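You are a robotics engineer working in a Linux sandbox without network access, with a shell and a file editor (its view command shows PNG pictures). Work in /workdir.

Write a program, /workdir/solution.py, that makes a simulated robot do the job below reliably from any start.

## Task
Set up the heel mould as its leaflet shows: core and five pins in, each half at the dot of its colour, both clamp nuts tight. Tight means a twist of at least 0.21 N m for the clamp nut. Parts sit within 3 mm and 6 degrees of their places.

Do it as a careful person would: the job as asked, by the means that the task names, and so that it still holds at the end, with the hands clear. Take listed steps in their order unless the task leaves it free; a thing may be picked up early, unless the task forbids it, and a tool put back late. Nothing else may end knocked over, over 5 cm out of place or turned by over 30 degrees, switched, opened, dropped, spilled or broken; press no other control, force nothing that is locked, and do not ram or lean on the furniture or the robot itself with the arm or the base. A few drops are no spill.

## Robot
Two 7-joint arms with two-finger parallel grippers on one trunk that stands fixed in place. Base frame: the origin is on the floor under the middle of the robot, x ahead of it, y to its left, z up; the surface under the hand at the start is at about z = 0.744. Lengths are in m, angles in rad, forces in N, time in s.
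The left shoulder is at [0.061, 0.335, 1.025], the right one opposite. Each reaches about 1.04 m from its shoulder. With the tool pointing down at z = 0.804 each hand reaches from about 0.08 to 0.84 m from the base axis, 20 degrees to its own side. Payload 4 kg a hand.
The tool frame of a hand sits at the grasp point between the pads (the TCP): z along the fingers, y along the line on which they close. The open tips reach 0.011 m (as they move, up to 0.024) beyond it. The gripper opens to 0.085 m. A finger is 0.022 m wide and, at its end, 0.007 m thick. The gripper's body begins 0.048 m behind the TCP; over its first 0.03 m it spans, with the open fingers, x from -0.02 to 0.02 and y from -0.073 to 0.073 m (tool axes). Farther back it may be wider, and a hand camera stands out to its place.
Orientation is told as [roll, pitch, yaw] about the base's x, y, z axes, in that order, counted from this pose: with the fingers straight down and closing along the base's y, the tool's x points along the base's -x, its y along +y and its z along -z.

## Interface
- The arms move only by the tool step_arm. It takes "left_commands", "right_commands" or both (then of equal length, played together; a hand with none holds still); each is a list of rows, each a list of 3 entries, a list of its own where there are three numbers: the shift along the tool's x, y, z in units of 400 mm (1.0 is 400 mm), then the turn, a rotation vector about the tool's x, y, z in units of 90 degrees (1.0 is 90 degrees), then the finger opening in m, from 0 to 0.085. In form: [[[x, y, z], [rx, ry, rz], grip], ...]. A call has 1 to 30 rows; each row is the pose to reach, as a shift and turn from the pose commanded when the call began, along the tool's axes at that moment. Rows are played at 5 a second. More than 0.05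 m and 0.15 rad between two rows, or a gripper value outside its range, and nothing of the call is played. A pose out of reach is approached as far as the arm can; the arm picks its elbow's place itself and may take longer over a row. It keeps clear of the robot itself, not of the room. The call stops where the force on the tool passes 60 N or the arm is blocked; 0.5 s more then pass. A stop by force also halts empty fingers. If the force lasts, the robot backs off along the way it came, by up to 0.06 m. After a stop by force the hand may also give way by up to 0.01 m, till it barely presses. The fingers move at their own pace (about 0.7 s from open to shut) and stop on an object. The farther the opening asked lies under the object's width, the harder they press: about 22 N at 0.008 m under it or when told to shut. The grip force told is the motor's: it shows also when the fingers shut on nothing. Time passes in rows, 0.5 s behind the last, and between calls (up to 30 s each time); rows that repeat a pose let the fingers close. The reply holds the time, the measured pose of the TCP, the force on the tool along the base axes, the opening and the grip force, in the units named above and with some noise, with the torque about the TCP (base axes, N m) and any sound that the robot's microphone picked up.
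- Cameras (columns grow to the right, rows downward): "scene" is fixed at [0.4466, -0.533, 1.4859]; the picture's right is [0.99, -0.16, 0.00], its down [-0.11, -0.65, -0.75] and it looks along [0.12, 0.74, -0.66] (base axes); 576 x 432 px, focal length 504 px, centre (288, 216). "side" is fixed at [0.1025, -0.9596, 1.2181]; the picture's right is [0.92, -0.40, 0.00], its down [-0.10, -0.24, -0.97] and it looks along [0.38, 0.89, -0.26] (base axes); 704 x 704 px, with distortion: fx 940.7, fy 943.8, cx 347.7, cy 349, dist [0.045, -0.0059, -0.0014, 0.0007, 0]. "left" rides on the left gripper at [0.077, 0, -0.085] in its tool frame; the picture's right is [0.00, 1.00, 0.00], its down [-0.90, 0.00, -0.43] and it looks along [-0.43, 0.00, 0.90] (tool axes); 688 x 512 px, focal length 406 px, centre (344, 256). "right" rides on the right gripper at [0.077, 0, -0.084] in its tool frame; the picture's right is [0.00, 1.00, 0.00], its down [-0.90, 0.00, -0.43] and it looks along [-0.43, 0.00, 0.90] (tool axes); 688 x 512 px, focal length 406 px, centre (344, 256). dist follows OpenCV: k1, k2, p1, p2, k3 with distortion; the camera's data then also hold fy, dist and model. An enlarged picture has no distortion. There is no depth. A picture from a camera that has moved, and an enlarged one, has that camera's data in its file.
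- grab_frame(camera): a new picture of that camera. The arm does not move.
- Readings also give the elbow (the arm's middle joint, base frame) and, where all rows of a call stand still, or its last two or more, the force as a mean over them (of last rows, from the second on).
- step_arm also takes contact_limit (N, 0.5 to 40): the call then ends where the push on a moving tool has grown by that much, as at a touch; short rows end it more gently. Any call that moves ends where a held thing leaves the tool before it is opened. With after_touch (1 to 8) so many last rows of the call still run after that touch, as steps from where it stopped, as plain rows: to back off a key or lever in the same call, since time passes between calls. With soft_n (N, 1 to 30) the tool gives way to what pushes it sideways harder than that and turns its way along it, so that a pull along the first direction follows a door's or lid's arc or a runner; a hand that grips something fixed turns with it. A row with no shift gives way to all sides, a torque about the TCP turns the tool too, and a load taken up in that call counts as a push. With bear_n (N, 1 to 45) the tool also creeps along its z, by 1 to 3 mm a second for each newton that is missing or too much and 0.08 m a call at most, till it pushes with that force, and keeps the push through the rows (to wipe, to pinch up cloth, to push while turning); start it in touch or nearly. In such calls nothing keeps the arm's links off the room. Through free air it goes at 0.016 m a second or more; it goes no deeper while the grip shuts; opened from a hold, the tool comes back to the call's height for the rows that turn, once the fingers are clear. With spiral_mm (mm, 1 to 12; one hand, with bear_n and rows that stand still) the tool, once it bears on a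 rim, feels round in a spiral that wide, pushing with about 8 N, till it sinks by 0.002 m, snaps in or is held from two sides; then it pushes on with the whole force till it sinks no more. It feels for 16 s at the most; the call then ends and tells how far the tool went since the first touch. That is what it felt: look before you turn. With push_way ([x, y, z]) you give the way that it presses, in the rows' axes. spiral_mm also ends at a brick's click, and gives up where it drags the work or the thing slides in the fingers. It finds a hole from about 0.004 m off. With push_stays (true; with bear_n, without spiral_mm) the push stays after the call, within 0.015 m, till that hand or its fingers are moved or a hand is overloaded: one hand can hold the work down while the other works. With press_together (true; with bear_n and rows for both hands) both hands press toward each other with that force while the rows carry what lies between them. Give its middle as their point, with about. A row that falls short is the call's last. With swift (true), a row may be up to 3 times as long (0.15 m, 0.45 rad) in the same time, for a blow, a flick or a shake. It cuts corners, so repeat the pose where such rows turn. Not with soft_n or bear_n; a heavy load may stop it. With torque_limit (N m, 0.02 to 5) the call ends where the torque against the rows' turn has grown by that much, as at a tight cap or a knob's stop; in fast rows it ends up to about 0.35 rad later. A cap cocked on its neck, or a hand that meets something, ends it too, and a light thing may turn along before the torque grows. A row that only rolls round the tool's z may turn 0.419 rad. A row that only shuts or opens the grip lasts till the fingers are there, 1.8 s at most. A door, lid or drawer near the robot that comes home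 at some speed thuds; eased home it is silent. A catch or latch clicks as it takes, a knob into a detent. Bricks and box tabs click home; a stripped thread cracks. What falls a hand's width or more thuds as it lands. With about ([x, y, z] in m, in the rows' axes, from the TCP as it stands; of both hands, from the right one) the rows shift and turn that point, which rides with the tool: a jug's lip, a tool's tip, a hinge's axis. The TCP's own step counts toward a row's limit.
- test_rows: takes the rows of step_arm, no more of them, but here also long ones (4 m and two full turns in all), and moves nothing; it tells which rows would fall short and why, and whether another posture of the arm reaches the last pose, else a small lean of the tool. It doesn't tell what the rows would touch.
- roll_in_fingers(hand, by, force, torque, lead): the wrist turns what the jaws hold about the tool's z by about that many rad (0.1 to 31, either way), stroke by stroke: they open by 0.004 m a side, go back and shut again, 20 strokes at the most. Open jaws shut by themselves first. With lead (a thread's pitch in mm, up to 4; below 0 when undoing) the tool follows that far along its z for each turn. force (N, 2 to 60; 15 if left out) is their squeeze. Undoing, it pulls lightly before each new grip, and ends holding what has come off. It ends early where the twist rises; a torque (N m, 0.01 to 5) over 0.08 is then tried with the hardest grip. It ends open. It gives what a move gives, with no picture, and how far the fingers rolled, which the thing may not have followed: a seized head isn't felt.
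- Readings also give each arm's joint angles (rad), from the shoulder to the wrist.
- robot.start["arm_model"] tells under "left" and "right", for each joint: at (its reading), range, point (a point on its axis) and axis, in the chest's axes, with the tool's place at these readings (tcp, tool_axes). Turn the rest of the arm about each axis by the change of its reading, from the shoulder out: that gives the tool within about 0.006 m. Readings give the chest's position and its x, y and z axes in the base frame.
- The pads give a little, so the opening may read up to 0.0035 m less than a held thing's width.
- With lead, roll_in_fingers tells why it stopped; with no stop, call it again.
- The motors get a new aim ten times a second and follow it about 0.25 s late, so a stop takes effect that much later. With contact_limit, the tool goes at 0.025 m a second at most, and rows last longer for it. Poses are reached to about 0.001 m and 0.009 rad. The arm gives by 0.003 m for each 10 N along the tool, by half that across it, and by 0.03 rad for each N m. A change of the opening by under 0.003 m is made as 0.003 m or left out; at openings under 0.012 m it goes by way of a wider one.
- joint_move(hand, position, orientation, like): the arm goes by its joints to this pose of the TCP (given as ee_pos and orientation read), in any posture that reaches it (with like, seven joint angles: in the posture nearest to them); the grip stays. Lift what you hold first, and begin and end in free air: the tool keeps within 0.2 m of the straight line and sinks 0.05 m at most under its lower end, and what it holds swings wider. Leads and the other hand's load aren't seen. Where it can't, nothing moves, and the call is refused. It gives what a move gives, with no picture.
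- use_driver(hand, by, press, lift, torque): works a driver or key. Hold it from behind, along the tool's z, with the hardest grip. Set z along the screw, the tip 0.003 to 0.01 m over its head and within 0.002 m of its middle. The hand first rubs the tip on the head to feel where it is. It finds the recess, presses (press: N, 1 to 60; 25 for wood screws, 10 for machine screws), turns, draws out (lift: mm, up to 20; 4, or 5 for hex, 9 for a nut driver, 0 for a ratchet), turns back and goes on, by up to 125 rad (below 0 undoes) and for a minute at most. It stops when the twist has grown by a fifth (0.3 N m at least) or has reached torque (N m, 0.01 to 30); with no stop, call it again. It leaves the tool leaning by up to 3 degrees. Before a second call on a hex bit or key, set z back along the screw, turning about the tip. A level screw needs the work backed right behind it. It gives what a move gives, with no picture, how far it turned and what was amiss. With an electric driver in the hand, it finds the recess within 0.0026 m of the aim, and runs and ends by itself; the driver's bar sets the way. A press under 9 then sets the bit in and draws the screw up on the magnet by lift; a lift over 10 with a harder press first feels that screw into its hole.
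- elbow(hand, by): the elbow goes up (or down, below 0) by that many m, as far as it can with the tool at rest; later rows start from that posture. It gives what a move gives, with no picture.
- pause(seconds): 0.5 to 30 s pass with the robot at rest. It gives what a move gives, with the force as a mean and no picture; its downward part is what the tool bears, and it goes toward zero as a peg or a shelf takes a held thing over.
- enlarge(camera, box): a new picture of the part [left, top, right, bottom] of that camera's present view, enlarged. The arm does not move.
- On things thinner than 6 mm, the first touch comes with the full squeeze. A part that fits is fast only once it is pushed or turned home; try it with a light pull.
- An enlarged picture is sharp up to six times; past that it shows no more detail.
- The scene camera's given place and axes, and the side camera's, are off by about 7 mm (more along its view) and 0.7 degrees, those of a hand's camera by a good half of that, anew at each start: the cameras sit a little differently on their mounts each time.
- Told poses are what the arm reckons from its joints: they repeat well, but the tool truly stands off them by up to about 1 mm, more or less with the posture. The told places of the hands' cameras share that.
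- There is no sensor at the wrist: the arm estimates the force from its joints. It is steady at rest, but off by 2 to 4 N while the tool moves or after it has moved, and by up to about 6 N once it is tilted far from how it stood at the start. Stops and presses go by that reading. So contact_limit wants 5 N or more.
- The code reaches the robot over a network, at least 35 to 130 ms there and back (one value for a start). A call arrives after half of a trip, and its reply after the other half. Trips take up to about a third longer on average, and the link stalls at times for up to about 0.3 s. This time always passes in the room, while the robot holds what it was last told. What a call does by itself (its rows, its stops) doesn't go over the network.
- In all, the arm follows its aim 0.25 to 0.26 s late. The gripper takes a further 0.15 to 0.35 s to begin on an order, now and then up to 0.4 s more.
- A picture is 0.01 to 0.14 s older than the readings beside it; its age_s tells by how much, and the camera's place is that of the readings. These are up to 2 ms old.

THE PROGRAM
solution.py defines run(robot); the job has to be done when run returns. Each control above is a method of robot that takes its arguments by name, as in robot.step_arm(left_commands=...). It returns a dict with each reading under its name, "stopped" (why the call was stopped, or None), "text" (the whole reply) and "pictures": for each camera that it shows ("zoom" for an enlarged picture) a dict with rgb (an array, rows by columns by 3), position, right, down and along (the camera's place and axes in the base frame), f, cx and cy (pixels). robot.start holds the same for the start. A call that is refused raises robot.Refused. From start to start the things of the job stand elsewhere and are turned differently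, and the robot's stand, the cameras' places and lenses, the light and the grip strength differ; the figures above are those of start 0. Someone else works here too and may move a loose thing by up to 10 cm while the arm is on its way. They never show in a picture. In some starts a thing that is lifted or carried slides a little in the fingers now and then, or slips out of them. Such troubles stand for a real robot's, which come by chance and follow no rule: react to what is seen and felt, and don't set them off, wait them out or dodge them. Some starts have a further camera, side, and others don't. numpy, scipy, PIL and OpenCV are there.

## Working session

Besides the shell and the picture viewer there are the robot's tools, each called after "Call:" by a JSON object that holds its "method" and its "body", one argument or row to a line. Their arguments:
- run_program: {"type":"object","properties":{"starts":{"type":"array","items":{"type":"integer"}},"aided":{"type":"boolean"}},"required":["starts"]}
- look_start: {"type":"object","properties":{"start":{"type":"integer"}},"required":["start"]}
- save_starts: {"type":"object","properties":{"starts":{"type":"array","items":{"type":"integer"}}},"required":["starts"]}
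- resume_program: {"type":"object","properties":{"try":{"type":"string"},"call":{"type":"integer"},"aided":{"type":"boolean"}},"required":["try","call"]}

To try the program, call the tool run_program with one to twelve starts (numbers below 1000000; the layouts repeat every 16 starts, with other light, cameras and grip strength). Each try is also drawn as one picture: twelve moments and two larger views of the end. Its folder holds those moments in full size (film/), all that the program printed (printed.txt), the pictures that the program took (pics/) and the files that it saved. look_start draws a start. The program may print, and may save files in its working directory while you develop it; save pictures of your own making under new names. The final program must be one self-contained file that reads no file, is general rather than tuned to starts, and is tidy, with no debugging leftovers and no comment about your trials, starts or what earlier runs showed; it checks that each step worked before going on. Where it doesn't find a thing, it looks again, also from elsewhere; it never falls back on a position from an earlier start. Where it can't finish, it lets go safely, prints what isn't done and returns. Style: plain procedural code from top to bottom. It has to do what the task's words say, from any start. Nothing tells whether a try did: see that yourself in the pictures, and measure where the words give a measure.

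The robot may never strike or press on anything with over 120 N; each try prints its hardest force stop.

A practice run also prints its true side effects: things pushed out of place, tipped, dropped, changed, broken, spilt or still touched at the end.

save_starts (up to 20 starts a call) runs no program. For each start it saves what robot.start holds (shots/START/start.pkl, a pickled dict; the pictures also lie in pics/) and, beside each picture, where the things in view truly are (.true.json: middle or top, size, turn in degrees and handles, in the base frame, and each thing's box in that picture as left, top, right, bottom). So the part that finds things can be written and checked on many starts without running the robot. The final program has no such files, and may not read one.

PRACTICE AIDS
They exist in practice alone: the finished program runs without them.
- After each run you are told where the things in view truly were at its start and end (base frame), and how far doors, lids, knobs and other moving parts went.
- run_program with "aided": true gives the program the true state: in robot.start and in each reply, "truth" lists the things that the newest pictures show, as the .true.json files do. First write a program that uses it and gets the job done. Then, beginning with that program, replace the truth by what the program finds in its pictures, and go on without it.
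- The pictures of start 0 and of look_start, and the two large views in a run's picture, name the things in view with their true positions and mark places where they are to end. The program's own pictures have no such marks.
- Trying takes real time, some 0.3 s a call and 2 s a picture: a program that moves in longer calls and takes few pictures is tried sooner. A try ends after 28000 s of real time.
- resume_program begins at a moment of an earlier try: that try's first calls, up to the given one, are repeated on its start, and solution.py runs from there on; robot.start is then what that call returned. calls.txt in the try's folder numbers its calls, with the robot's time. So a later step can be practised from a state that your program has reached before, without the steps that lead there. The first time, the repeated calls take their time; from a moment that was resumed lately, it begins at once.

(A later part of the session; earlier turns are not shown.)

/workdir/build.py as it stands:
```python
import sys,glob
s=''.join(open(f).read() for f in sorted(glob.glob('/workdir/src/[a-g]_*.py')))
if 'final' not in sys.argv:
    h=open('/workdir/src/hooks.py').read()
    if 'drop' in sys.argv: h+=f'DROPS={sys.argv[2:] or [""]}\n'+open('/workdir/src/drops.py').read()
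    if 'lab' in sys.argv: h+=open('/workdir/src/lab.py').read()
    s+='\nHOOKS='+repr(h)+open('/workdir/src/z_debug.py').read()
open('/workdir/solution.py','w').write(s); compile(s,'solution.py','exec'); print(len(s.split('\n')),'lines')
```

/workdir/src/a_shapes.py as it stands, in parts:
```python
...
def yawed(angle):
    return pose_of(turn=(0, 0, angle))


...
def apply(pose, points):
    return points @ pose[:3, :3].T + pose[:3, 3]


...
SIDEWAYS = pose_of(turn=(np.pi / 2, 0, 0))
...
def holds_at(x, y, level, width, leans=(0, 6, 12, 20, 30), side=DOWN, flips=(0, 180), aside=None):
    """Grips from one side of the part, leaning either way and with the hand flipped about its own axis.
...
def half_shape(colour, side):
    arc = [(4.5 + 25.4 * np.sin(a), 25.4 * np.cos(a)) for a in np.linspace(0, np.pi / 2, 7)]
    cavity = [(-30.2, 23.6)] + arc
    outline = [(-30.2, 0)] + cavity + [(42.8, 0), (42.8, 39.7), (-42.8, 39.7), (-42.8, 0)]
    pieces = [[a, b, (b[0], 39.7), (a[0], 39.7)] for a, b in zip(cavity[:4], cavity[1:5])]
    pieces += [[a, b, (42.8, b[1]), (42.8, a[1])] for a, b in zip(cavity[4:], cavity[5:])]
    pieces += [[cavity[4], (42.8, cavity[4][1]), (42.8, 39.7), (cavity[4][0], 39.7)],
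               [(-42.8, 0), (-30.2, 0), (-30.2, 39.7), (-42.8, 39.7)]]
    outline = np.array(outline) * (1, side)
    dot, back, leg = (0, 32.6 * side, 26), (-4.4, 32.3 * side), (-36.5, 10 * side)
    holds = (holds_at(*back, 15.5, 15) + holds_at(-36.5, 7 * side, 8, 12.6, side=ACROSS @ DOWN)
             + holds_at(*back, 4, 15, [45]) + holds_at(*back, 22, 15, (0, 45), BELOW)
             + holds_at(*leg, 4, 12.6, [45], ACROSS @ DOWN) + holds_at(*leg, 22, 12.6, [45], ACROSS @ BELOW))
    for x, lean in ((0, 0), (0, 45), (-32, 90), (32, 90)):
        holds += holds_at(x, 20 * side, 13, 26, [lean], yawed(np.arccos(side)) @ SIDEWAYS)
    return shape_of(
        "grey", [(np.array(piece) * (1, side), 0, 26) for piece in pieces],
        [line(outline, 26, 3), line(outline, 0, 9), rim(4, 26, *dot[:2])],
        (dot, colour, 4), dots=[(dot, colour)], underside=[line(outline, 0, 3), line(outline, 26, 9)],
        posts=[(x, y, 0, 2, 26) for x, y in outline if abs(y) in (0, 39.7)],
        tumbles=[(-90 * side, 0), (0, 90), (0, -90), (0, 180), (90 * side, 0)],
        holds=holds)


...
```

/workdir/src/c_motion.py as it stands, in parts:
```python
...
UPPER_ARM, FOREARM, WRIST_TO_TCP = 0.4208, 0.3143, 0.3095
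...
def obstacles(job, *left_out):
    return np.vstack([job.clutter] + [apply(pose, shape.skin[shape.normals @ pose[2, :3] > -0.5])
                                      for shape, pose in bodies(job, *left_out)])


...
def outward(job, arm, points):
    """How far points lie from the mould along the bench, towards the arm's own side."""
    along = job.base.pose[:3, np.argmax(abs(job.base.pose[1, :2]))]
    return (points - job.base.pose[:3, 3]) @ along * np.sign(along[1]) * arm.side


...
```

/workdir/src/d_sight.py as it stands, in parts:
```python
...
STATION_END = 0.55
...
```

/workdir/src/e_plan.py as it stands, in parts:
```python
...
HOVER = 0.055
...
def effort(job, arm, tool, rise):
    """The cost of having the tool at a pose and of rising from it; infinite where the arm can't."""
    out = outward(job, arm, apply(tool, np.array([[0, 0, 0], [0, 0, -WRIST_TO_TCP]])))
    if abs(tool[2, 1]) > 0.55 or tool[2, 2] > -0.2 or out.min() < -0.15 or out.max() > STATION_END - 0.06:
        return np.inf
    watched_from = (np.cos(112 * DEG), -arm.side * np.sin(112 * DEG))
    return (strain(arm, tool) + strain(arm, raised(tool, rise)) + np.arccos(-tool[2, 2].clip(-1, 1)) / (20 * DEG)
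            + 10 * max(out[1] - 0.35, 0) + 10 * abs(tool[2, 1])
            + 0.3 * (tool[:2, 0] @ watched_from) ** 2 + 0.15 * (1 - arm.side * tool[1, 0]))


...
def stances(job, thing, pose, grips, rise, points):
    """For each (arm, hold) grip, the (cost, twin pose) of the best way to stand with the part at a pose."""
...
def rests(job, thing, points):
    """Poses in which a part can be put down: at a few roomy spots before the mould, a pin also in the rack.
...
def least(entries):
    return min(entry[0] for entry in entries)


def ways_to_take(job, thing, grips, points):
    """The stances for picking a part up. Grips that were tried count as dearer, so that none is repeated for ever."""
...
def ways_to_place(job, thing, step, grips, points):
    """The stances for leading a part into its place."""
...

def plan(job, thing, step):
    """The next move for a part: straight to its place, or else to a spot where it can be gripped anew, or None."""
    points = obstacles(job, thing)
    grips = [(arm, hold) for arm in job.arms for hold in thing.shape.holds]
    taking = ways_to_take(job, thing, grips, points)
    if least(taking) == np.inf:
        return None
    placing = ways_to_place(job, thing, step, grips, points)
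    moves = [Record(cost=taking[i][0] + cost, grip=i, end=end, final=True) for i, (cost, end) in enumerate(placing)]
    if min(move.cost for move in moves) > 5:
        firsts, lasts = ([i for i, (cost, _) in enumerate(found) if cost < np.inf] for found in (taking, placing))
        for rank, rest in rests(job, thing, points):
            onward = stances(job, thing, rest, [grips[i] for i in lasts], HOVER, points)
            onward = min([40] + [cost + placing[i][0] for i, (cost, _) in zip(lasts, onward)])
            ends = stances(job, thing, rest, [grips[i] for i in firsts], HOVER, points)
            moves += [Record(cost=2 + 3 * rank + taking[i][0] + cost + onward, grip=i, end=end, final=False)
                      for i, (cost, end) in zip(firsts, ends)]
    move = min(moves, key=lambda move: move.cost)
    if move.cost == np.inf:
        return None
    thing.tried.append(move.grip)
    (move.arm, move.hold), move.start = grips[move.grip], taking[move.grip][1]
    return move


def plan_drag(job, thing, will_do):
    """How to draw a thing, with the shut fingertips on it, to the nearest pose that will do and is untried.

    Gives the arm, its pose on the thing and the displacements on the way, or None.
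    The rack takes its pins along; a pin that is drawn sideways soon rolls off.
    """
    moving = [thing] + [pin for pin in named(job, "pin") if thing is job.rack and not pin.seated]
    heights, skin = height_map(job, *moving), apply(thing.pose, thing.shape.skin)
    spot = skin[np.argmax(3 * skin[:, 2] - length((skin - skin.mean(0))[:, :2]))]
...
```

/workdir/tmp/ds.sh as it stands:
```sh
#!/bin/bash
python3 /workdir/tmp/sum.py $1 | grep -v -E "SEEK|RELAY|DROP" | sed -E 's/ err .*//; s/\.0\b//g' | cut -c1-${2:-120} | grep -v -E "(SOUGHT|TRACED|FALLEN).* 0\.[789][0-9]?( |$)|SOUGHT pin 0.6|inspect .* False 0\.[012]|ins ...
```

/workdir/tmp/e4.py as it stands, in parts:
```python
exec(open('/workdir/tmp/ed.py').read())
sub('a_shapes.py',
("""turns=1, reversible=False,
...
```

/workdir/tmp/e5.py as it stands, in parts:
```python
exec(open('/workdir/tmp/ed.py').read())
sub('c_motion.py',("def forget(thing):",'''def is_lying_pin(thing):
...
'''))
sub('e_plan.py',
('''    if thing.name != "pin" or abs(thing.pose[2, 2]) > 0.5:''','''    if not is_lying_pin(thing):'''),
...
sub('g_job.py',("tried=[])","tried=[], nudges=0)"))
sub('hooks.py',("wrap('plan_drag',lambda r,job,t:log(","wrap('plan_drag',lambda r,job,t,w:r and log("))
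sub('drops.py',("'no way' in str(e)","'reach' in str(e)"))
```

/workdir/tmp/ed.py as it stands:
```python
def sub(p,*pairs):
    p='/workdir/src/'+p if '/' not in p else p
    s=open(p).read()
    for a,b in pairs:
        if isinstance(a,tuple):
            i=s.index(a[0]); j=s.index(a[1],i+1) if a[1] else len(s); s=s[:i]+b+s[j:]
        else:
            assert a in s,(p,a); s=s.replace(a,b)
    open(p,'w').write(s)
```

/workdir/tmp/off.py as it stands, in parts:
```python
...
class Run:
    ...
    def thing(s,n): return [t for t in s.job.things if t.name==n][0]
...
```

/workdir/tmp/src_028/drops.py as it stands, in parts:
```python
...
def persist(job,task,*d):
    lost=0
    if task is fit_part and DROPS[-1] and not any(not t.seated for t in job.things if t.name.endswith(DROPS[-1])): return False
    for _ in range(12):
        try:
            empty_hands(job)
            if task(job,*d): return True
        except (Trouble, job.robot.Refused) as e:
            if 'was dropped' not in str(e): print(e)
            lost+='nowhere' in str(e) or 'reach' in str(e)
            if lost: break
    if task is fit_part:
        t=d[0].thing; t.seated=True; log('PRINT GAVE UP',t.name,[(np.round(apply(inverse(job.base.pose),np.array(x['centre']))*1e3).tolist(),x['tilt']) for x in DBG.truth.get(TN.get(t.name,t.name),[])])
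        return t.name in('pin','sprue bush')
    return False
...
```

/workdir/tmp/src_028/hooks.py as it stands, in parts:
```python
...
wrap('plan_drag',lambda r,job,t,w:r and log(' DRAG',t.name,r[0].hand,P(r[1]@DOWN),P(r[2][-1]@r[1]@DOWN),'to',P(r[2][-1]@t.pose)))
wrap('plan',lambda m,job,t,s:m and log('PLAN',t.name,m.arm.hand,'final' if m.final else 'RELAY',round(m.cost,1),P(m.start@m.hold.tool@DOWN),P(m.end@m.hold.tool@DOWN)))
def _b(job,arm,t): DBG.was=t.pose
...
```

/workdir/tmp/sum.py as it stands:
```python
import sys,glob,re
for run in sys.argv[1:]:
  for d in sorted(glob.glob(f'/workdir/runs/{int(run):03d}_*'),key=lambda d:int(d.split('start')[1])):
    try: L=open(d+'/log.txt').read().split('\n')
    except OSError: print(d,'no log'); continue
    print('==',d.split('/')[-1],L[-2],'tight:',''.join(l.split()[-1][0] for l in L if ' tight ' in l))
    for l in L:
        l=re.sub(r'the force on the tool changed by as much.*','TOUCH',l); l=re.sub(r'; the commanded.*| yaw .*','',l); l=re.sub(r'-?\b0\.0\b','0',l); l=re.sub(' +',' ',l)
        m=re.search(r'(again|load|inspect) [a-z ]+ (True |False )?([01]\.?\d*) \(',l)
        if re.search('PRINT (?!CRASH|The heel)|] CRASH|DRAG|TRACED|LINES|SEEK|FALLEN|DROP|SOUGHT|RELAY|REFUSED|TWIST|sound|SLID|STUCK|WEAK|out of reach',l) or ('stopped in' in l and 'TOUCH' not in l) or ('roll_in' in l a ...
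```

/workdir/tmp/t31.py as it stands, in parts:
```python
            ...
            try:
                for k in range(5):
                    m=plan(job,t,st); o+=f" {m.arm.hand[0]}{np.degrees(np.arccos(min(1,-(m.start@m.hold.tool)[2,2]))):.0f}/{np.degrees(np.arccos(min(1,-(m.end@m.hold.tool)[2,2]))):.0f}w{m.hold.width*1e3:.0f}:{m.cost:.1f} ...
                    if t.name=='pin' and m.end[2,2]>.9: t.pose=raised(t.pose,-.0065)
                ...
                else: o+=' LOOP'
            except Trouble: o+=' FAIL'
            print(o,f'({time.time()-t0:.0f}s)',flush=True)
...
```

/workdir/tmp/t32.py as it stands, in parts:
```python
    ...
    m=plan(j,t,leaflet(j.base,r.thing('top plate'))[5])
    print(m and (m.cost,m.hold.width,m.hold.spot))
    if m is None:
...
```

```bash
cd /workdir && export OMP_NUM_THREADS=1 OPENBLAS_NUM_THREADS=1; python3 - <<'E'
exec(open('tmp/ed.py').read())
sub('a_shapes.py',
('''    for x, lean in ((0, 0), (0, 45), (-32, 90), (32, 90)):
        holds += holds_at(x, 20 * side, 13, 26, [lean], yawed(np.arccos(side)) @ SIDEWAYS)
''','''    for x, y, lean, way in ((0, 20, 0, 1), (0, 20, 45, 1), (-32, 20, 90, 1), (32, 20, 90, 1), (0, 36, 0, -1)):
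        holds += holds_at(x, y * side, 13, 26, [lean], yawed(np.arccos(way * side)) @ SIDEWAYS)
'''))
E
sed -i 's/except Trouble: o+=/except (Trouble,AttributeError): o+=/' tmp/t31.py; (timeout 550 python3 tmp/t31.py "red half" 5 > tmp/o1.txt &  timeout 550 python3 tmp/t31.py "blue half,bush" 3 > tmp/o2.txt; wait); cat tmp/o1.txt tmp/o2.txt | cut -c1-130
```

```text
red half [90  0] [ 0.64 -0.42] r45/45w13:8.3>0 r0/0w15:1.2>0 (1s)
red half [90  0] [ 0.7  -0.38] r0/0w26:45.3>90 l45/45w13:8.6>0 r0/0w15:1.4>0 (3s)
red half [90  0] [0.44 0.02] r45/45w13:8.6>0 r0/0w15:1.5>0 (1s)
red half [90  0] [ 0.46 -0.19] l45/45w13:8.3>0 r0/0w15:1.4>0 (2s)
red half [90  0] [ 0.45 -0.13] l0/0w26:45.4>90 r45/45w13:9.0>0 r0/0w15:1.5>0 (3s)
red half [ 0 90] [ 0.51 -0.07] l60/30w15:4.9>0 (0s)
red half [ 0 90] [0.65 0.12] l0/0w26:13.6>90 l60/30w15:5.2>0 (3s)
red half [ 0 90] [0.65 0.08] l60/30w15:5.2>0 (1s)
red half [ 0 90] [ 0.49 -0.1 ] r0/0w26:13.6>90 l60/30w15:5.0>0 (1s)
red half [ 0 90] [ 0.63 -0.35] r0/0w26:13.5>90 l60/30w15:5.0>0 (1s)
red half [  0 -90] [ 0.72 -0.36] r0/0w26:17.1>90 r60/30w15:5.1>0 (3s)
red half [  0 -90] [ 0.39 -0.21] l0/0w26:16.7>90 r60/30w15:5.1>0 (3s)
red half [  0 -90] [0.5  0.08] l60/30w15:10.1>0 r0/0w15:1.2>0 (1s)
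red half [  0 -90] [ 0.47 -0.07] l0/0w26:16.8>90 r60/30w15:5.1>0 (3s)
red half [  0 -90] [0.49 0.01] l0/0w26:16.7>90 r60/30w15:5.1>0 (3s)
red half [  0 180] [0.5 0. ] r0/0w15:54.4>180 l45/45w13:50.3>90 r45/45w13:9.8>0 r0/0w15:1.5>0 (4s)
red half [  0 180] [ 0.39 -0.12] l0/0w15:54.4>180 l45/45w13:50.3>90 r45/45w13:9.8>0 r0/0w15:1.5>0 (4s)
red half [  0 180] [0.63 0.05] l0/0w15:54.5>180 l45/45w13:50.3>90 r45/45w13:9.8>0 r0/0w15:1.5>0 (4s)
red half [  0 180] [0.6  0.07] l45/45w13:50.8>90 r45/45w13:9.8>0 r0/0w15:1.5>0 (3s)
red half [  0 180] [ 0.41 -0.03] r0/0w15:54.4>180 l45/45w13:50.3>90 r45/45w13:9.8>0 r0/0w15:1.5>0 (4s)
red half [-90   0] [ 0.45 -0.15] l45/45w26:19.9>90 r70/20w15:6.1>0 (3s)
red half [-90   0] [ 0.39 -0.01] l45/45w26:19.2>90 r70/20w15:6.1>0 (3s)
red half [-90   0] [ 0.46 -0.04] r45/45w26:22.6>90 r60/30w15:6.4>0 (3s)
red half [-90   0] [0.57 0.09] l0/0w26:57.4>90 l45/45w26:19.7>90 r70/20w15:6.1>0 (4s)
red half [-90   0] [ 0.62 -0.36] r0/0w26:57.4>90 l45/45w26:19.7>90 r70/20w15:6.1>0 (4s)
blue half [-90   0] [0.67 0.11] l0/0w26:45.4>90 l0/0w26:45.4>90 r0/0w26:45.4>90 r0/0w26:45.6>90 r45/45w13:8.6>0 LOOP (6s)
blue half [-90   0] [0.78 0.09] FAIL (0s)
blue half [-90   0] [ 0.46 -0.14] r0/0w26:45.4>90 l0/0w26:45.4>90 l0/0w26:45.4>90 r0/0w26:45.6>90 r45/45w13:8.6>0 LOOP (6s)
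blue half [ 0 90] [0.49 0.07] l0/0w26:13.7>90 l60/30w15:5.0>0 (3s)
blue half [ 0 90] [ 0.43 -0.02] r60/30w15:9.0>0 r0/0w15:1.2>0 (1s)
blue half [ 0 90] [ 0.51 -0.  ] l60/30w15:4.9>0 (0s)
blue half [  0 -90] [0.74 0.11] l0/0w26:16.9>90 r60/30w15:5.1>0 (2s)
blue half [  0 -90] [0.65 0.07] l0/0w26:17.0>90 r60/30w15:5.1>0 (2s)
blue half [  0 -90] [0.54 0.08] l0/0w26:16.7>90 r60/30w15:5.1>0 (3s)
blue half [  0 180] [0.71 0.04] l0/0w15:54.6>180 r45/45w13:50.2>90 l0/0w26:45.5>90 l0/0w26:45.4>90 r0/0w26:45.4>90 LOOP (6s)
blue half [  0 180] [0.79 0.08] l45/45w13:50.8>90 l60/30w13:8.2>0 r0/0w15:1.2>0 (3s)
blue half [  0 180] [ 0.42 -0.06] l45/45w13:49.9>90 l60/30w13:8.2>0 r0/0w15:1.2>0 (3s)
blue half [90  0] [ 0.55 -0.33] r45/45w26:18.9>90 l60/30w15:5.0>0 (3s)
blue half [90  0] [ 0.47 -0.33] r45/45w26:18.4>90 l60/30w15:5.0>0 (3s)
blue half [90  0] [0.54 0.07] l0/0w26:57.4>90 l45/45w26:19.4>90 r70/20w15:5.8>0 (4s)
sprue bush [ 0 61] [0.54 0.08] l31/30w26:3.5>0 (0s)
sprue bush [ 0 61] [ 0.4  -0.01] l41/20w26:3.4>0 (0s)
sprue bush [ 0 61] [ 0.68 -0.37] r16/45w26:3.3>0 (0s)
sprue bush [ 0 90] [ 0.67 -0.36] r30/60w26:5.0>0 (4s)
sprue bush [ 0 90] [ 0.43 -0.  ] l45/45w26:4.9>0 (0s)
sprue bush [ 0 90] [ 0.5  -0.12] l45/45w26:4.8>0 (0s)
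sprue bush [  0 180] [0.42 0.03] l45/45w26:17.7>90 l45/45w26:4.9>0 (4s)
sprue bush [  0 180] [ 0.51 -0.14] l45/45w26:17.7>90 l45/45w26:4.8>0 (4s)
sprue bush [  0 180] [0.62 0.13] l45/45w26:17.7>90 l45/45w26:4.8>0 (4s)
```

```bash
cd /workdir && export OMP_NUM_THREADS=1 OPENBLAS_NUM_THREADS=1; python3 - <<'E'
exec(open('tmp/ed.py').read())
sub('e_plan.py',
('''    out = outward(job, arm, apply(tool, np.array([[0, 0, 0], [0, 0, -WRIST_TO_TCP]])))
    if abs(tool[2, 1]) > 0.55 or tool[2, 2] > -0.2 or out.min() < -0.15 or out.max() > STATION_END - 0.06:
        return np.inf
''','''    if abs(tool[2, 1]) > 0.55 or tool[2, 2] > -0.2:
        return np.inf
    out = outward(job, arm, apply(tool, np.array([[0, 0, 0], [0, 0, -WRIST_TO_TCP]])))
    if out.min() < -0.15 or out.max() > STATION_END - 0.06:
        return np.inf
'''),
(('def plan(','def plan_drag'),'''def costs_of(found):
    return np.array([cost for cost, _ in found])


def stopovers(job, thing, grips, placing, points):
    """For each grip, the (cost to the very end, twin pose) of the best place to put the part down and grip it anew."""
    ranks, poses = zip(*rests(job, thing, points))
    table = [stances(job, thing, pose, grips, HOVER, points) for pose in poses]
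    costs, to_go = np.array([costs_of(row) for row in table]), costs_of(placing)
    for _ in range(4):
        onward = 2 + 2 * np.array(ranks) + np.minimum((costs + to_go).min(axis=1), 80)
        totals = costs + onward[:, None]
        to_go = np.minimum(to_go, totals.min(axis=0))
    return [(totals[best, i], table[best][i][1]) for i, best in enumerate(totals.argmin(axis=0))]


def plan(job, thing, step):
    """The next move for a part: straight to its place, or else to a spot where it can be gripped anew, or None."""
    points, grips = obstacles(job, thing), list(product(job.arms, thing.shape.holds))
    taking = ways_to_take(job, thing, grips, points)
    if least(taking) == np.inf:
        return None
    ends = placing = ways_to_place(job, thing, step, grips, points)

    def totals(found):
        return costs_of(taking) + costs_of(found)

    if totals(placing).min() > 5:
        ends = min(placing, stopovers(job, thing, grips, placing, points), key=lambda found: totals(found).min())
    grip = int(totals(ends).argmin())
    if totals(ends)[grip] == np.inf:
        return None
    thing.tried.append(grip)
    arm, hold = grips[grip]
    return Record(grip=grip, arm=arm, hold=hold, start=taking[grip][1], end=ends[grip][1], final=ends is placing)


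'''))
sub('hooks.py',("round(m.cost,1),","m.hold.width,"))
E
sed -i 's/:{m.cost:.1f}//; s/range(5):/range(6):/' tmp/t31.py; (timeout 550 python3 tmp/t31.py "core,pin,nut" 2 > tmp/o1.txt &  timeout 550 python3 tmp/t31.py "blue half,bush" 3 > tmp/o2.txt; wait); cat tmp/o1.txt tmp/o2.txt | cut -c1-130
```

```text
core [90  0] [0.6  0.08] l45/45w35>0 r0/0w25>0 (3s)
core [90  0] [ 0.76 -0.31] r0/0w35>90 l45/45w35>0 r0/0w25>0 (6s)
core [  0 -90] [ 0.45 -0.03] l45/45w25>0 r0/0w25>0 (3s)
core [  0 -90] [0.44 0.  ] r45/45w25>0 r0/0w25>0 (3s)
pin [ 0 90] [ 0.44 -0.02] r30/60w4>0 r6/6w4>0 (4s)
pin [ 0 90] [ 0.5  -0.13] l0/0w4>90 l45/45w4>0 r6/6w4>0 (7s)
clamp nut [90.  0.] [0.73 0.08] l13/3w29>90 l45/45w29>0 r0/0w29>0 (20s)
clamp nut [90.  0.] [0.69 0.08] l13/3w29>90 l45/45w29>0 r0/0w29>0 (20s)
clamp nut [89. 16.] [ 0.53 -0.01] l45/45w29>0 r0/0w29>0 (10s)
clamp nut [89. 16.] [ 0.69 -0.32] r3/3w29>90 l45/45w29>0 r0/0w29>0 (20s)
clamp nut [84. 32.] [ 0.82 -0.13] FAIL (0s)
clamp nut [84. 32.] [ 0.43 -0.06] r8/3w29>90 l45/45w29>0 r0/0w29>0 (19s)
clamp nut [77. 46.] [ 0.55 -0.31] r18/3w29>90 l45/45w29>0 r0/0w29>0 (19s)
clamp nut [77. 46.] [ 0.48 -0.05] r18/3w29>90 l45/45w29>0 r0/0w29>0 (19s)
clamp nut [68. 59.] [0.55 0.09] l45/45w29>0 r0/0w29>0 (10s)
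clamp nut [68. 59.] [0.54 0.01] l3/3w29>90 l45/45w29>0 r0/0w29>0 (19s)
clamp nut [45.  0.] [0.41 0.02] r33/12w29>0 r0/0w29>0 (10s)
clamp nut [45.  0.] [ 0.67 -0.42] r33/12w29>0 r0/0w29>0 (10s)
clamp nut [43. 13.] [ 0.66 -0.38] r15/30w29>0 r0/0w29>0 (10s)
clamp nut [43. 13.] [0.44 0.05] l33/12w29>0 r0/0w29>0 (10s)
clamp nut [37. 25.] [ 0.5  -0.08] r45/0w29>0 (0s)
clamp nut [37. 25.] [ 0.43 -0.29] r3/45w29>0 r0/0w29>0 (10s)
clamp nut [  0 180] [ 0.51 -0.12] l45/45w29>90 l45/45w29>0 r0/0w29>0 (19s)
clamp nut [  0 180] [0.62 0.07] l45/45w29>90 l45/45w29>0 r0/0w29>0 (19s)
blue half [-90   0] [0.67 0.11] l0/0w26>90 l60/30w13>0 r0/0w15>0 (6s)
blue half [-90   0] [0.78 0.09] FAIL (0s)
blue half [-90   0] [ 0.46 -0.14] l0/0w26>90 l60/30w13>0 r0/0w15>0 (6s)
blue half [ 0 90] [0.49 0.07] l0/0w26>90 l60/30w15>0 (6s)
blue half [ 0 90] [ 0.43 -0.02] r60/30w15>0 r0/0w15>0 (3s)
blue half [ 0 90] [ 0.51 -0.  ] l60/30w15>0 (0s)
blue half [  0 -90] [0.74 0.11] l0/0w26>90 r60/30w15>0 (7s)
blue half [  0 -90] [0.65 0.07] l0/0w26>90 r60/30w15>0 (6s)
blue half [  0 -90] [0.54 0.08] l0/0w26>90 r60/30w15>0 (6s)
blue half [  0 180] [0.71 0.04] l0/0w15>180 l45/45w13>90 l60/30w13>0 r0/0w15>0 (9s)
blue half [  0 180] [0.79 0.08] l45/45w13>90 l60/30w13>0 r0/0w15>0 (6s)
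blue half [  0 180] [ 0.42 -0.06] l45/45w13>90 l60/30w13>0 r0/0w15>0 (7s)
blue half [90  0] [ 0.55 -0.33] r45/45w26>90 l60/30w15>0 (6s)
blue half [90  0] [ 0.47 -0.33] r45/45w26>90 l60/30w15>0 (6s)
blue half [90  0] [0.54 0.07] l0/0w26>90 r45/45w26>90 l60/30w15>0 (10s)
sprue bush [ 0 61] [0.54 0.08] l31/30w26>0 (0s)
sprue bush [ 0 61] [ 0.4  -0.01] l41/20w26>0 (0s)
sprue bush [ 0 61] [ 0.68 -0.37] r16/45w26>0 (0s)
sprue bush [ 0 90] [ 0.67 -0.36] r30/60w26>0 (4s)
sprue bush [ 0 90] [ 0.43 -0.  ] l45/45w26>0 (0s)
sprue bush [ 0 90] [ 0.5  -0.12] l45/45w26>0 (0s)
sprue bush [  0 180] [0.42 0.03] l45/45w26>90 l45/45w26>0 (4s)
sprue bush [  0 180] [ 0.51 -0.14] l45/45w26>90 l45/45w26>0 (4s)
sprue bush [  0 180] [0.62 0.13] l45/45w26>90 l45/45w26>0 (4s)
```

```bash
cd /workdir && sed -i 's/range(12)/range(16)/' src/drops.py && python3 build.py drop && python3 -m pyflakes solution.py 2>/dev/null | head
```

```text
2028 lines
```

Call:
{"method": "run_program", "body": {
  "starts": [5,7,11,15,6,12],
  "aided": true
}}

```text
start 5: the program ran to its end; ended at 1282 s after 866 calls; force stops 0; side effects: none; picture: runs/029_start5/film.png
truly, at the start (base frame, m): pocket core middle [0.395, 0.037, 0.743], turned -108.0 degrees; core pin middle [0.711, 0.018, 0.75], turned -93.0 degrees; core pin middle [0.709, -0.014, 0.75], turned -93.0 degrees; core pin middle [0.707, -0.046, 0.75], turned -93.0 degrees; core pin middle [0.706, -0.078, 0.75], turned -93.0 degrees; core pin middle [0.704, -0.11, 0.75], turned -93.0 degrees; chase frame middle [0.587, -0.318, 0.737], turned 7.0 degrees; red dot mould half middle [0.632, 0.077, 0.743], turned -104.0 degrees; blue dot mould half middle [0.741, 0.104, 0.743], turned 73.0 degrees; top plate middle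 [0.565, 0.222, 0.737], turned -178.0 degrees; sprue bush middle [0.718, -0.301, 0.743], turned -98.0 degrees; clamp nut middle [0.456, -0.149, 0.739], turned 61.0 degrees; clamp nut middle [0.39, -0.228, 0.739], turned 84.0 degrees; red block heel middle [0.491, -0.52, 0.753], turned -82.0 degrees; red block heel middle [0.576, -0.526, 0.753], turned -114.0 degrees; bush stand middle [0.729, -0.227, 0.74], turned -94.0 degrees
truly, at the end (base frame, m): pocket core middle [0.584, -0.102, 0.753], turned -94.0 degrees; core pin middle [0.602, -0.086, 0.755], turned -95.0 degrees; core pin middle [0.567, -0.084, 0.755], turned -64.0 degrees; core pin middle [0.581, -0.127, 0.755], turned 6.0 degrees; core pin middle [0.677, -0.096, 0.732], turned 147.0 degrees; core pin middle [0.699, -0.108, 0.75], turned 10.0 degrees; chase frame middle [0.587, -0.318, 0.737], turned 7.0 degrees; red dot mould half middle [0.632, 0.077, 0.743], turned -104.0 degrees; blue dot mould half middle [0.741, 0.104, 0.743], turned 73.0 degrees; top plate middle [0.565, 0.222, 0.737], turned -178.0 degrees; sprue bush middle [0.718, -0.301, 0.743], turned -98.0 degrees; clamp nut middle [0.456, -0.149, 0.739], turned 61.0 degrees; clamp nut middle [0.39, -0.228, 0.739], turned 84.0 degrees; core pin rack middle [0.705, -0.044, 0.738], turned -95.0 degrees; bush stand middle [0.729, -0.227, 0.74], turned -94.0 degrees; mould leaflet middle [0.897, -0.143, 0.863], turned -91.0 degrees

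start 7: the program ran to its end; ended at 345 s after 228 calls; force stops 0; side effects: none; picture: runs/029_start7/film.png
truly, at the start (base frame, m): pocket core middle [0.438, 0.171, 0.744], turned -12.0 degrees; core pin middle [0.769, 0.028, 0.751], turned -108.0 degrees; core pin middle [0.759, -0.002, 0.751], turned -108.0 degrees; core pin middle [0.75, -0.033, 0.751], turned -108.0 degrees; core pin middle [0.74, -0.063, 0.751], turned -108.0 degrees; core pin middle [0.73, -0.094, 0.751], turned -108.0 degrees; chase frame middle [0.694, -0.269, 0.738], turned 146.0 degrees; red dot mould half middle [0.583, 0.128, 0.744], turned -96.0 degrees; blue dot mould half middle [0.732, 0.123, 0.744], turned 51.0 degrees; top plate middle [0.66, 0.285, 0.738], turned -134.0 degrees; sprue bush middle [0.461, -0.026, 0.744], turned 129.0 degrees; clamp nut middle [0.488, -0.167, 0.74], turned 106.0 degrees; clamp nut middle [0.517, -0.244, 0.74], turned 178.0 degrees; red block heel middle [0.495, -0.44, 0.754], turned -84.0 degrees; red block heel middle [0.58, -0.448, 0.754], turned -116.0 degrees; gold trim plate middle [0.652, -0.385, 0.735], turned -81.0 degrees
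truly, at the end (base frame, m): pocket core middle [0.555, 0.161, 0.752], turned 158.0 degrees; core pin middle [0.769, 0.028, 0.751], turned -108.0 degrees; core pin middle [0.759, -0.002, 0.751], turned -108.0 degrees; core pin middle [0.75, -0.033, 0.751], turned -108.0 degrees; core pin middle [0.74, -0.063, 0.751], turned -108.0 degrees; core pin middle [0.73, -0.094, 0.751], turned -108.0 degrees; chase frame middle [0.694, -0.269, 0.738], turned 146.0 degrees; red dot mould half middle [0.589, 0.126, 0.744], turned -101.0 degrees; blue dot mould half middle [0.732, 0.123, 0.744], turned 51.0 degrees; top plate middle [0.66, 0.285, 0.738], turned -134.0 degrees; sprue bush middle [0.461, -0.026, 0.744], turned 129.0 degrees; clamp nut middle [0.488, -0.167, 0.74], turned 106.0 degrees; clamp nut middle [0.517, -0.244, 0.74], turned 178.0 degrees; red block heel middle [0.495, -0.44, 0.754], turned -84.0 degrees; red block heel middle [0.58, -0.448, 0.754], turned -116.0 degrees; gold trim plate middle [0.652, -0.385, 0.735], turned -81.0 degrees

start 11: the program ran to its end; ended at 1388 s after 982 calls; force stops 0; side effects: none; picture: runs/029_start11/film.png
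truly, at the start (base frame, m): pocket core middle [0.436, 0.047, 0.755], turned -20.0 degrees; core pin middle [0.774, -0.067, 0.762], turned -104.0 degrees; core pin middle [0.767, -0.098, 0.762], turned -104.0 degrees; core pin middle [0.759, -0.129, 0.762], turned -104.0 degrees; core pin middle [0.752, -0.16, 0.762], turned -104.0 degrees; core pin middle [0.744, -0.191, 0.762], turned -104.0 degrees; chase frame middle [0.613, -0.315, 0.749], turned -14.0 degrees; red dot mould half middle [0.518, -0.023, 0.755], turned -133.0 degrees; blue dot mould half middle [0.732, 0.06, 0.755], turned -113.0 degrees; top plate middle [0.698, 0.245, 0.749], turned 61.0 degrees; sprue bush middle [0.738, -0.421, 0.755], turned -138.0 degrees; clamp nut middle [0.468, -0.122, 0.751], turned 149.0 degrees; clamp nut middle [0.439, -0.273, 0.751], turned -4.0 degrees; bush stand middle [0.774, -0.267, 0.752], turned -95.0 degrees; red block heel middle [0.534, -0.558, 0.765], turned -83.0 degrees; core pin rack middle [0.759, -0.129, 0.75], turned -104.0 degrees
truly, at the end (base frame, m):

start 15: the program ran to its end; ended at 464 s after 303 calls; force stops 0; side effects: none; picture: runs/029_start15/film.png
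truly, at the start (base frame, m): pocket core middle [0.48, 0.047, 0.76], turned -112.0 degrees; core pin middle [0.739, 0.17, 0.767], turned -70.0 degrees; core pin middle [0.75, 0.14, 0.767], turned -70.0 degrees; core pin middle [0.761, 0.11, 0.767], turned -70.0 degrees; core pin middle [0.772, 0.08, 0.767], turned -70.0 degrees; core pin middle [0.783, 0.05, 0.767], turned -70.0 degrees; chase frame middle [0.49, -0.273, 0.754], turned -175.0 degrees; red dot mould half middle [0.646, 0.263, 0.76], turned -109.0 degrees; blue dot mould half middle [0.74, 0.28, 0.76], turned 64.0 degrees; top plate middle [0.488, 0.272, 0.754], turned -37.0 degrees; sprue bush middle [0.494, -0.157, 0.76], turned 114.0 degrees; clamp nut middle [0.464, -0.007, 0.756], turned -87.0 degrees; clamp nut middle [0.609, -0.125, 0.756], turned 160.0 degrees; red block heel middle [0.606, -0.374, 0.77], turned -75.0 degrees
truly, at the end (base frame, m): pocket core middle [0.641, 0.053, 0.77], turned -87.0 degrees; core pin middle [0.739, 0.17, 0.767], turned -70.0 degrees; core pin middle [0.75, 0.14, 0.767], turned -70.0 degrees; core pin middle [0.761, 0.11, 0.767], turned -70.0 degrees; core pin middle [0.772, 0.08, 0.767], turned -70.0 degrees; core pin middle [0.737, 0.061, 0.749], turned -109.0 degrees; chase frame middle [0.49, -0.273, 0.754], turned -175.0 degrees; red dot mould half middle [0.646, 0.263, 0.76], turned -109.0 degrees; blue dot mould half middle [0.74, 0.28, 0.76], turned 64.0 degrees; top plate middle [0.488, 0.272, 0.754], turned -37.0 degrees; sprue bush middle [0.494, -0.157, 0.76], turned 114.0 degrees; clamp nut middle [0.449, -0.066, 0.756], turned -7.0 degrees; clamp nut middle [0.609, -0.125, 0.756], turned 160.0 degrees; core pin rack middle [0.761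, 0.11, 0.755], turned -70.0 degrees; bush stand middle [0.802, -0.052, 0.757], turned -87.0 degrees; mould leaflet middle [0.972, -0.042, 0.88], turned -92.0 degrees

start 6: the program ran to its end; ended at 3069 s after 1721 calls; force stops 0; side effects: none; picture: runs/029_start6/film.png
truly, at the start (base frame, m): pocket core middle [0.393, 0.123, 0.761], turned 110.0 degrees; core pin middle [0.725, 0.228, 0.768], turned -97.0 degrees; core pin middle [0.721, 0.196, 0.768], turned -97.0 degrees; core pin middle [0.717, 0.164, 0.768], turned -97.0 degrees; core pin middle [0.713, 0.132, 0.768], turned -97.0 degrees; core pin middle [0.709, 0.101, 0.768], turned -97.0 degrees; chase frame middle [0.595, -0.135, 0.755], turned 111.0 degrees; red dot mould half middle [0.384, 0.317, 0.761], turned -175.0 degrees; blue dot mould half middle [0.658, 0.327, 0.761], turned 162.0 degrees; top plate middle [0.54, 0.468, 0.755], turned -44.0 degrees; sprue bush middle [0.764, -0.118, 0.761], turned 23.0 degrees; clamp nut middle [0.336, -0.007, 0.757], turned -41.0 degrees; clamp nut middle [0.367, -0.082, 0.757], turned -94.0 degrees; red block heel middle [0.536, -0.344, 0.771], turned -75.0 degrees; red block heel middle [0.621, -0.339, 0.771], turned -107.0 degrees; gold trim plate middle [0.683, -0.266, 0.752], turned -72.0 degrees
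truly, at the end (base frame, m): pocket core middle [0.575, 0.082, 0.771], turned -88.0 degrees; core pin middle [0.591, 0.1, 0.773], turned -15.0 degrees; core pin middle [0.556, 0.098, 0.773], turned -76.0 degrees; core pin middle [0.576, 0.057, 0.773], turned 150.0 degrees; core pin middle [0.592, 0.069, 0.773], turned -88.0 degrees; core pin middle [0.559, 0.067, 0.773], turned -58.0 degrees; chase frame middle [0.575, 0.079, 0.777], turned 93.0 degrees; red dot mould half middle [0.554, 0.078, 0.783], turned -87.0 degrees; blue dot mould half middle [0.595, 0.08, 0.783], turned -87.0 degrees; top plate middle [0.574, 0.079, 0.803], turned -87.0 degrees; sprue bush middle [0.574, 0.079, 0.809], turned 92.0 degrees; clamp nut middle [0.336, -0.007, 0.757], turned -41.0 degrees; clamp nut middle [0.422, -0.062, 0.762], turned 70.0 degrees; red block heel middle [0.536, -0.344, 0.771], turned -75.0 degrees; red block heel middle [0.621, -0.339, 0.771], turned -107.0 degrees; gold trim plate middle [0.683, -0.266, 0.752], turned -72.0 degrees

start 12: the program ran to its end; ended at 223 s after 143 calls; force stops 0; side effects: none; picture: runs/029_start12/film.png
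truly, at the start (base frame, m): pocket core middle [0.44, 0.051, 0.762], turned 45.0 degrees; core pin middle [0.74, 0.131, 0.769], turned -82.0 degrees; core pin middle [0.745, 0.099, 0.769], turned -82.0 degrees; core pin middle [0.75, 0.067, 0.769], turned -82.0 degrees; core pin middle [0.754, 0.036, 0.769], turned -82.0 degrees; core pin middle [0.759, 0.004, 0.769], turned -82.0 degrees; chase frame middle [0.728, -0.24, 0.756], turned -161.0 degrees; red dot mould half middle [0.468, 0.163, 0.762], turned 17.0 degrees; blue dot mould half middle [0.651, 0.176, 0.762], turned 134.0 degrees; top plate middle [0.695, 0.346, 0.756], turned -19.0 degrees; sprue bush middle [0.478, -0.004, 0.762], turned 175.0 degrees; clamp nut middle [0.448, -0.092, 0.758], turned 44.0 degrees; clamp nut middle [0.607, -0.341, 0.758], turned -64.0 degrees
truly, at the end (base frame, m): pocket core middle [0.48, 0.136, 0.762], turned -42.0 degrees; core pin middle [0.74, 0.131, 0.769], turned -82.0 degrees; core pin middle [0.745, 0.099, 0.769], turned -82.0 degrees; core pin middle [0.75, 0.067, 0.769], turned -82.0 degrees; core pin middle [0.754, 0.036, 0.769], turned -82.0 degrees; core pin middle [0.759, 0.004, 0.769], turned -82.0 degrees; chase frame middle [0.728, -0.24, 0.756], turned -161.0 degrees; red dot mould half middle [0.465, 0.177, 0.762], turned 5.0 degrees; blue dot mould half middle [0.651, 0.176, 0.762], turned 134.0 degrees; top plate middle [0.695, 0.346, 0.756], turned -19.0 degrees; sprue bush middle [0.478, -0.004, 0.762], turned 175.0 degrees; clamp nut middle [0.448, -0.092, 0.758], turned 44.0 degrees; clamp nut middle [0.607, -0.341, 0.758], turned -64.0 degrees; red block heel middle [0.596, -0.452, 0.772], turned -73.0 degrees; red block heel middle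 [0.681, -0.445, 0.772], turned -105.0 degrees; gold trim plate middle [0.741, -0.37, 0.753], turned -70.0 degrees
```

```bash
cd /workdir; tmp/ds.sh 29 150 2>/dev/null | head -120
```

```text
== 029_start5 [866 1282s] cpu 111 tight: 
   [215 318s] inspect pin True 0.67 (0.2 -0.6 0.3 | -0.1 -0.6 0)
   [333 517s] inspect pin True 0.67 (0.2 -0.3 0.2 | -0.8 -0.1 0)
   [337 517s] inspect pin True 0.65 (0.4 0.2 0.2 | 0.3 -0.8 0)
   [352 543s] STUCK (-0.3 0 2.1 | 0.1 -0.1 0.1) [-3.4, -0.5, 5.9]
   [456 686s] < step_arm left hand out of reach, approached as far as the arm can: row 3 (row 3: joint 6 at its end (1 is at the shoulder); short by 0
   [457 688s] < step_arm left hand out of reach, approached as far as the arm can: row 4 (row 4: joint 6 at its end (1 is at the shoulder); short by 0
   [545 830s] inspect pin True 0.66 (0.6 -0.1 0.3 | -0.5 -0.1 0)
   [706 1089s] STUCK (-0.2 0.7 4.1 | 0.3 0.3 0.1) [-0.8, 0.2, 7.9]
   [716 1096s] STUCK (-0.1 0.8 4.1 | 0.1 0.2 0) [-3.9, 1.4, 7.7]
   [723 1099s] STUCK (0 0.8 3.9 | -0.1 0.3 -0.2) [-2, 2.2, 5.7]
   [861 1274s] < step_arm left hand out of reach, approached as far as the arm can: row 2 (row 2: joint 6 at its end (1 is at the shoulder); short by 
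   [862 1275s] < step_arm left hand out of reach, approached as far as the arm can: row 5 (row 5: joint 6 at its end (1 is at the shoulder); short by 
   [866 1282s] CRASH holds_at:198 < plan_drag:1589 < w:2011 < drag:1740 < make_room:1758 < bring:1787 < fit_part:1912 < persist:53 < run:1954 < run:20
== 029_start6 [1721 3069s] cpu 400 tight: 
   [295 490s] load pin 0.83 (2.9 2 1.3 | -0.2 0.5 0.1) SLID
   [479 706s] < step_arm right hand out of reach, approached as far as the arm can: row 6 (row 6: joint 6 at its end (1 is at the shoulder); short by 
   [480 707s] < step_arm right hand out of reach, approached as far as the arm can: row 2 (row 2: joint 6 at its end (1 is at the shoulder); short by 
   [552 849s] load pin 0.72 (-0.2 0 -4.6 | 0 -10.6 -0.2) SLID
   [655 1003s] load pin 0.72 (-4.2 0.5 1.6 | -1.2 1.9 2.8) SLID
   [658 1009s] STUCK (-0.3 1.4 6.1 | 0.4 -0.2 0) [1.2, 0.9, 6.5]
   [667 1016s] STUCK (-0.5 0.9 4.3 | 0.1 -0.2 -0.1) [0.9, 0.6, 6.7]
   [672 1017s] load pin 0.74 (1 0.2 0.3 | 0.4 -4.1 -1.8) SLID
   [677 1024s] STUCK (0.7 1.2 5 | 0.2 -0.3 -0.2) [-1.7, 0.5, 6.6]
   [682 1024s] load pin 0.76 (0.2 -0.3 -1.4 | 0 3.6 0.2) SLID
   [686 1030s] STUCK (0.1 1 4.1 | 0.2 -0.4 0) [0.3, 1.4, 4.1]
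   [687 1031s] PRINT the pin won't go in
   [730 1115s] STUCK (-0.6 0.1 2.4 | 0.4 0.3 -0.1) [-0.7, -0.5, 2.4]
   [735 1116s] load pin 0.68 (2.5 0.7 -1.6 | 0.3 0.8 1.2) SLID
   [737 1120s] STUCK (0.1 0.6 2.3 | -0.2 0.2 0.1) [1.4, -0.4, 2.5]
   [742 1122s] load pin 0.62 (2.6 0.2 -1.6 | 0.1 1.1 0) SLID
   [779 1163s] inspect pin False 0.54 (1.1 -0.5 0.5 | -2.4 -2.6 0)
   [795 1189s] < step_arm right hand out of reach, approached as far as the arm can: row 6 (row 6: joint 6 at its end (1 is at the shoulder); short by
   [796 1190s] < step_arm right hand out of reach, approached as far as the arm can: row 2 (row 2: joint 6 at its end (1 is at the shoulder); short by
   [817 1224s] LINES [(1.2, [720, 191, 780], 1), (1.1, [731, 226, 766], 0), (1.1, [707, 167, 766], 0)]
   [1036 1569s] PRINT the red half isn't where it was
   [1172 1872s] PRINT the blue half isn't where it was
   [1173 1878s] < step_arm right hand out of reach, approached as far as the arm can: row 7 (row 7: joint 6 at its end (1 is at the shoulder); short b
   [1174 1879s] < step_arm right hand out of reach, approached as far as the arm can: row 1 (row 1: joint 6 at its end (1 is at the shoulder); short b
   [1175 1880s] < step_arm right hand out of reach, approached as far as the arm can: row 1 (row 1: joint 6 at its end (1 is at the shoulder); short b
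   [1176 1880s] < step_arm right hand out of reach, approached as far as the arm can: row 1 (row 1: joint 6 at its end (1 is at the shoulder); short b
   [1219 1966s] load blue half 0.59 (-4.6 2.4 -2.4 | 0.3 -0.2 0.6) SLID
   [1222 1975s] STUCK (-0.8 -0.4 14 | -0.1 -0.1 0.1) [-1.8, 1.3, -0.2]
   [1225 1977s] load blue half 0.92 (4.5 -1.5 1.9 | 0.3 1.3 0.6) SLID
   [1352 2201s] load sprue bush 0.95 (-2.5 0.3 0 | -0.1 0.5 -0.5) SLID
   [1538 2631s] STUCK (2.2 0.2 0 | -0.1 0 -0.3) [-1.4, -0.5, 2.4]
   [1561 2687s] STUCK (2 0 0.4 | -0.1 -0.3 0) [-1.8, 2, 4.1]
   [1718 3062s] PRINT GAVE UP clamp nut [([73, -243, -14], 0), ([133, -159, -9], 90), ([2, -165, -9], 90), ([-32, -239, -9], 90), ([195, -232, -1
   [1721 3069s] PRINT Not done: clamp nut, clamp nut, tightening the nuts.
== 029_start7 [228 345s] cpu 40 tight: 
   [151 220s] < step_arm left hand out of reach, approached as far as the arm can: row 5 (row 5: joint 6 at its end (1 is at the shoulder); short by 0
   [152 221s] < step_arm left hand out of reach, approached as far as the arm can: row 2 (row 2: joint 6 at its end (1 is at the shoulder); short by 0
   [153 223s] < step_arm left hand out of reach, approached as far as the arm can: row 5 (row 5: joint 6 at its end (1 is at the shoulder); short by 0
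   [208 303s] FALLEN core 0 [555. 160. 756.] False
   [223 329s] FALLEN core 0 [518. 72. 841.] False
   [223 329s] PRINT the core is nowhere to be seen
   [223 329s] PRINT GAVE UP core [([-184, -60, -1], 119)]
   [228 345s] PRINT Not done: core, pin, pin, pin, pin, pin, chase frame, red half, blue half, top plate, sprue bush, clamp nut, clamp nut, tightening
== 029_start11 [982 1388s] cpu 133 tight: 
   [229 301s] inspect pin True 0.57 (-0.4 -1.2 -0.9 | -2.5 0.2 0)
   [331 494s] STUCK (-0.1 -0.2 2.5 | 0.2 0.2 -0.1) [2.7, 1.3, 2.9]
   [491 689s] < step_arm left hand out of reach, approached as far as the arm can: row 6 (row 6: joint 6 at its end (1 is at the shoulder); short by 0
   [492 690s] < step_arm left hand out of reach, approached as far as the arm can: row 2 (row 2: joint 6 at its end (1 is at the shoulder); short by 0
   [493 692s] < step_arm left hand out of reach, approached as far as the arm can: row 7 (row 7: joint 6 at its end (1 is at the shoulder); short by 0
   [547 806s] STUCK (0.2 -0.1 3 | 0.1 -0.2 0.1) [-1.6, -0.6, 6.9]
   [554 810s] STUCK (0.2 0.2 3.1 | -0.1 -0.1 0.1) [-1.2, -0.6, 7.1]
   [659 938s] inspect pin True 0.61 (1 1.8 0.9 | 2.1 -1.4 0)
   [771 1125s] STUCK (0.8 0.1 3.1 | 0.1 -0.1 0.2) [-0.3, -0.7, 7.3]
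   [778 1129s] STUCK (0.7 0.3 2.9 | 0 -0.4 -0.1) [-0.7, -0.8, 6.3]
   [865 1231s] inspect pin False 0.67 (0.9 1.2 2.2 | 0.4 0 0)
   [869 1231s] inspect pin True 0.55 (0.2 0.3 -0.1 | 1.1 -1 0)
   [869 1231s] SOUGHT pin 0.55 (752.8 -160.8 747.8 | 1.1 -1 76)
   [873 1241s] again pin 0.66 (-0.4 -2.1 0 | 0 0 2.5)
   [881 1250s] load pin 0.74 (-4.1 1.2 -0.2 | -0.5 5.6 0.1) SLID
   [970 1364s] < step_arm left hand out of reach, approached as far as the arm can: row 7 (row 7: joint 6 at its end (1 is at the shoulder); short by 
   [971 1365s] < step_arm left hand out of reach, approached as far as the arm can: row 1 (row 1: joint 6 at its end (1 is at the shoulder); short by 
   [972 1367s] < step_arm left hand out of reach, approached as far as the arm can: row 4 (row 4: joint 6 at its end (1 is at the shoulder); short by 
   [973 1370s] < step_arm left hand out of reach, approached as far as the arm can: row 8 (row 8: joint 6 at its end (1 is at the shoulder); short by 
   [975 1372s] LINES [(2.2, [643, -163, 767], 0), (2, [739, -206, 761], 0), (1.9, [564, -7, 770], 0)]
   [982 1388s] CRASH holds_at:198 < plan_drag:1589 < w:2011 < drag:1740 < make_room:1758 < bring:1787 < fit_part:1912 < persist:53 < run:1954 < run:20
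== 029_start12 [143 222s] cpu 22 tight: 
   [89 139s] < step_arm right hand out of reach, approached as far as the arm can: row 5 (row 5: joint 6 at its end (1 is at the shoulder); short by 0
   [90 140s] < step_arm right hand out of reach, approached as far as the arm can: row 2 (row 2: joint 6 at its end (1 is at the shoulder); short by 0
   [91 142s] < step_arm right hand out of reach, approached as far as the arm can: row 5 (row 5: joint 6 at its end (1 is at the shoulder); short by 0
   [143 222s] CRASH holds_at:198 < plan_drag:1589 < w:2011 < drag:1740 < make_room:1758 < bring:1787 < fit_part:1912 < persist:53 < run:1954 < run:202
== 029_start15 [303 464s] cpu 46 tight: 
   [90 144s] < step_arm right hand out of reach, approached as far as the arm can: row 5 (row 5: joint 6 at its end (1 is at the shoulder); short by 0
   [91 145s] < step_arm right hand out of reach, approached as far as the arm can: row 2 (row 2: joint 6 at its end (1 is at the shoulder); short by 0
   [92 147s] < step_arm right hand out of reach, approached as far as the arm can: row 5 (row 5: joint 6 at its end (1 is at the shoulder); short by 0
   [93 149s] < step_arm right hand out of reach, approached as far as the arm can: row 8 (row 8: joint 6 at its end (1 is at the shoulder); short by 0
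   [117 181s] < step_arm left hand out of reach, approached as far as the arm can: row 3 (row 3: joint 6 at its end (1 is at the shoulder); short by 0
   [118 182s] < step_arm left hand out of reach, approached as far as the arm can: row 2 (row 2: joint 6 at its end (1 is at the shoulder); short by 0
   [119 184s] < step_arm left hand out of reach, approached as far as the arm can: row 7 (row 7: joint 6 at its end (1 is at the shoulder); short by 0
   [155 251s] again clamp nut 0.03 ()
   [291 440s] < step_arm left hand out of reach, approached as far as the arm can: row 3 (row 3: joint 6 at its end (1 is at the shoulder); short by 0
   [292 441s] < step_arm left hand out of reach, approached as far as the arm can: row 2 (row 2: joint 6 at its end (1 is at the shoulder); short by 0
   [293 443s] < step_arm left hand out of reach, approached as far as the arm can: row 7 (row 7: joint 6 at its end (1 is at the shoulder); short by 0
   [303 464s] CRASH holds_at:198 < plan_drag:1589 < w:2011 < drag:1740 < make_room:1758 < bring:1787 < fit_part:1912 < persist:53 < run:1954 < run:202
```

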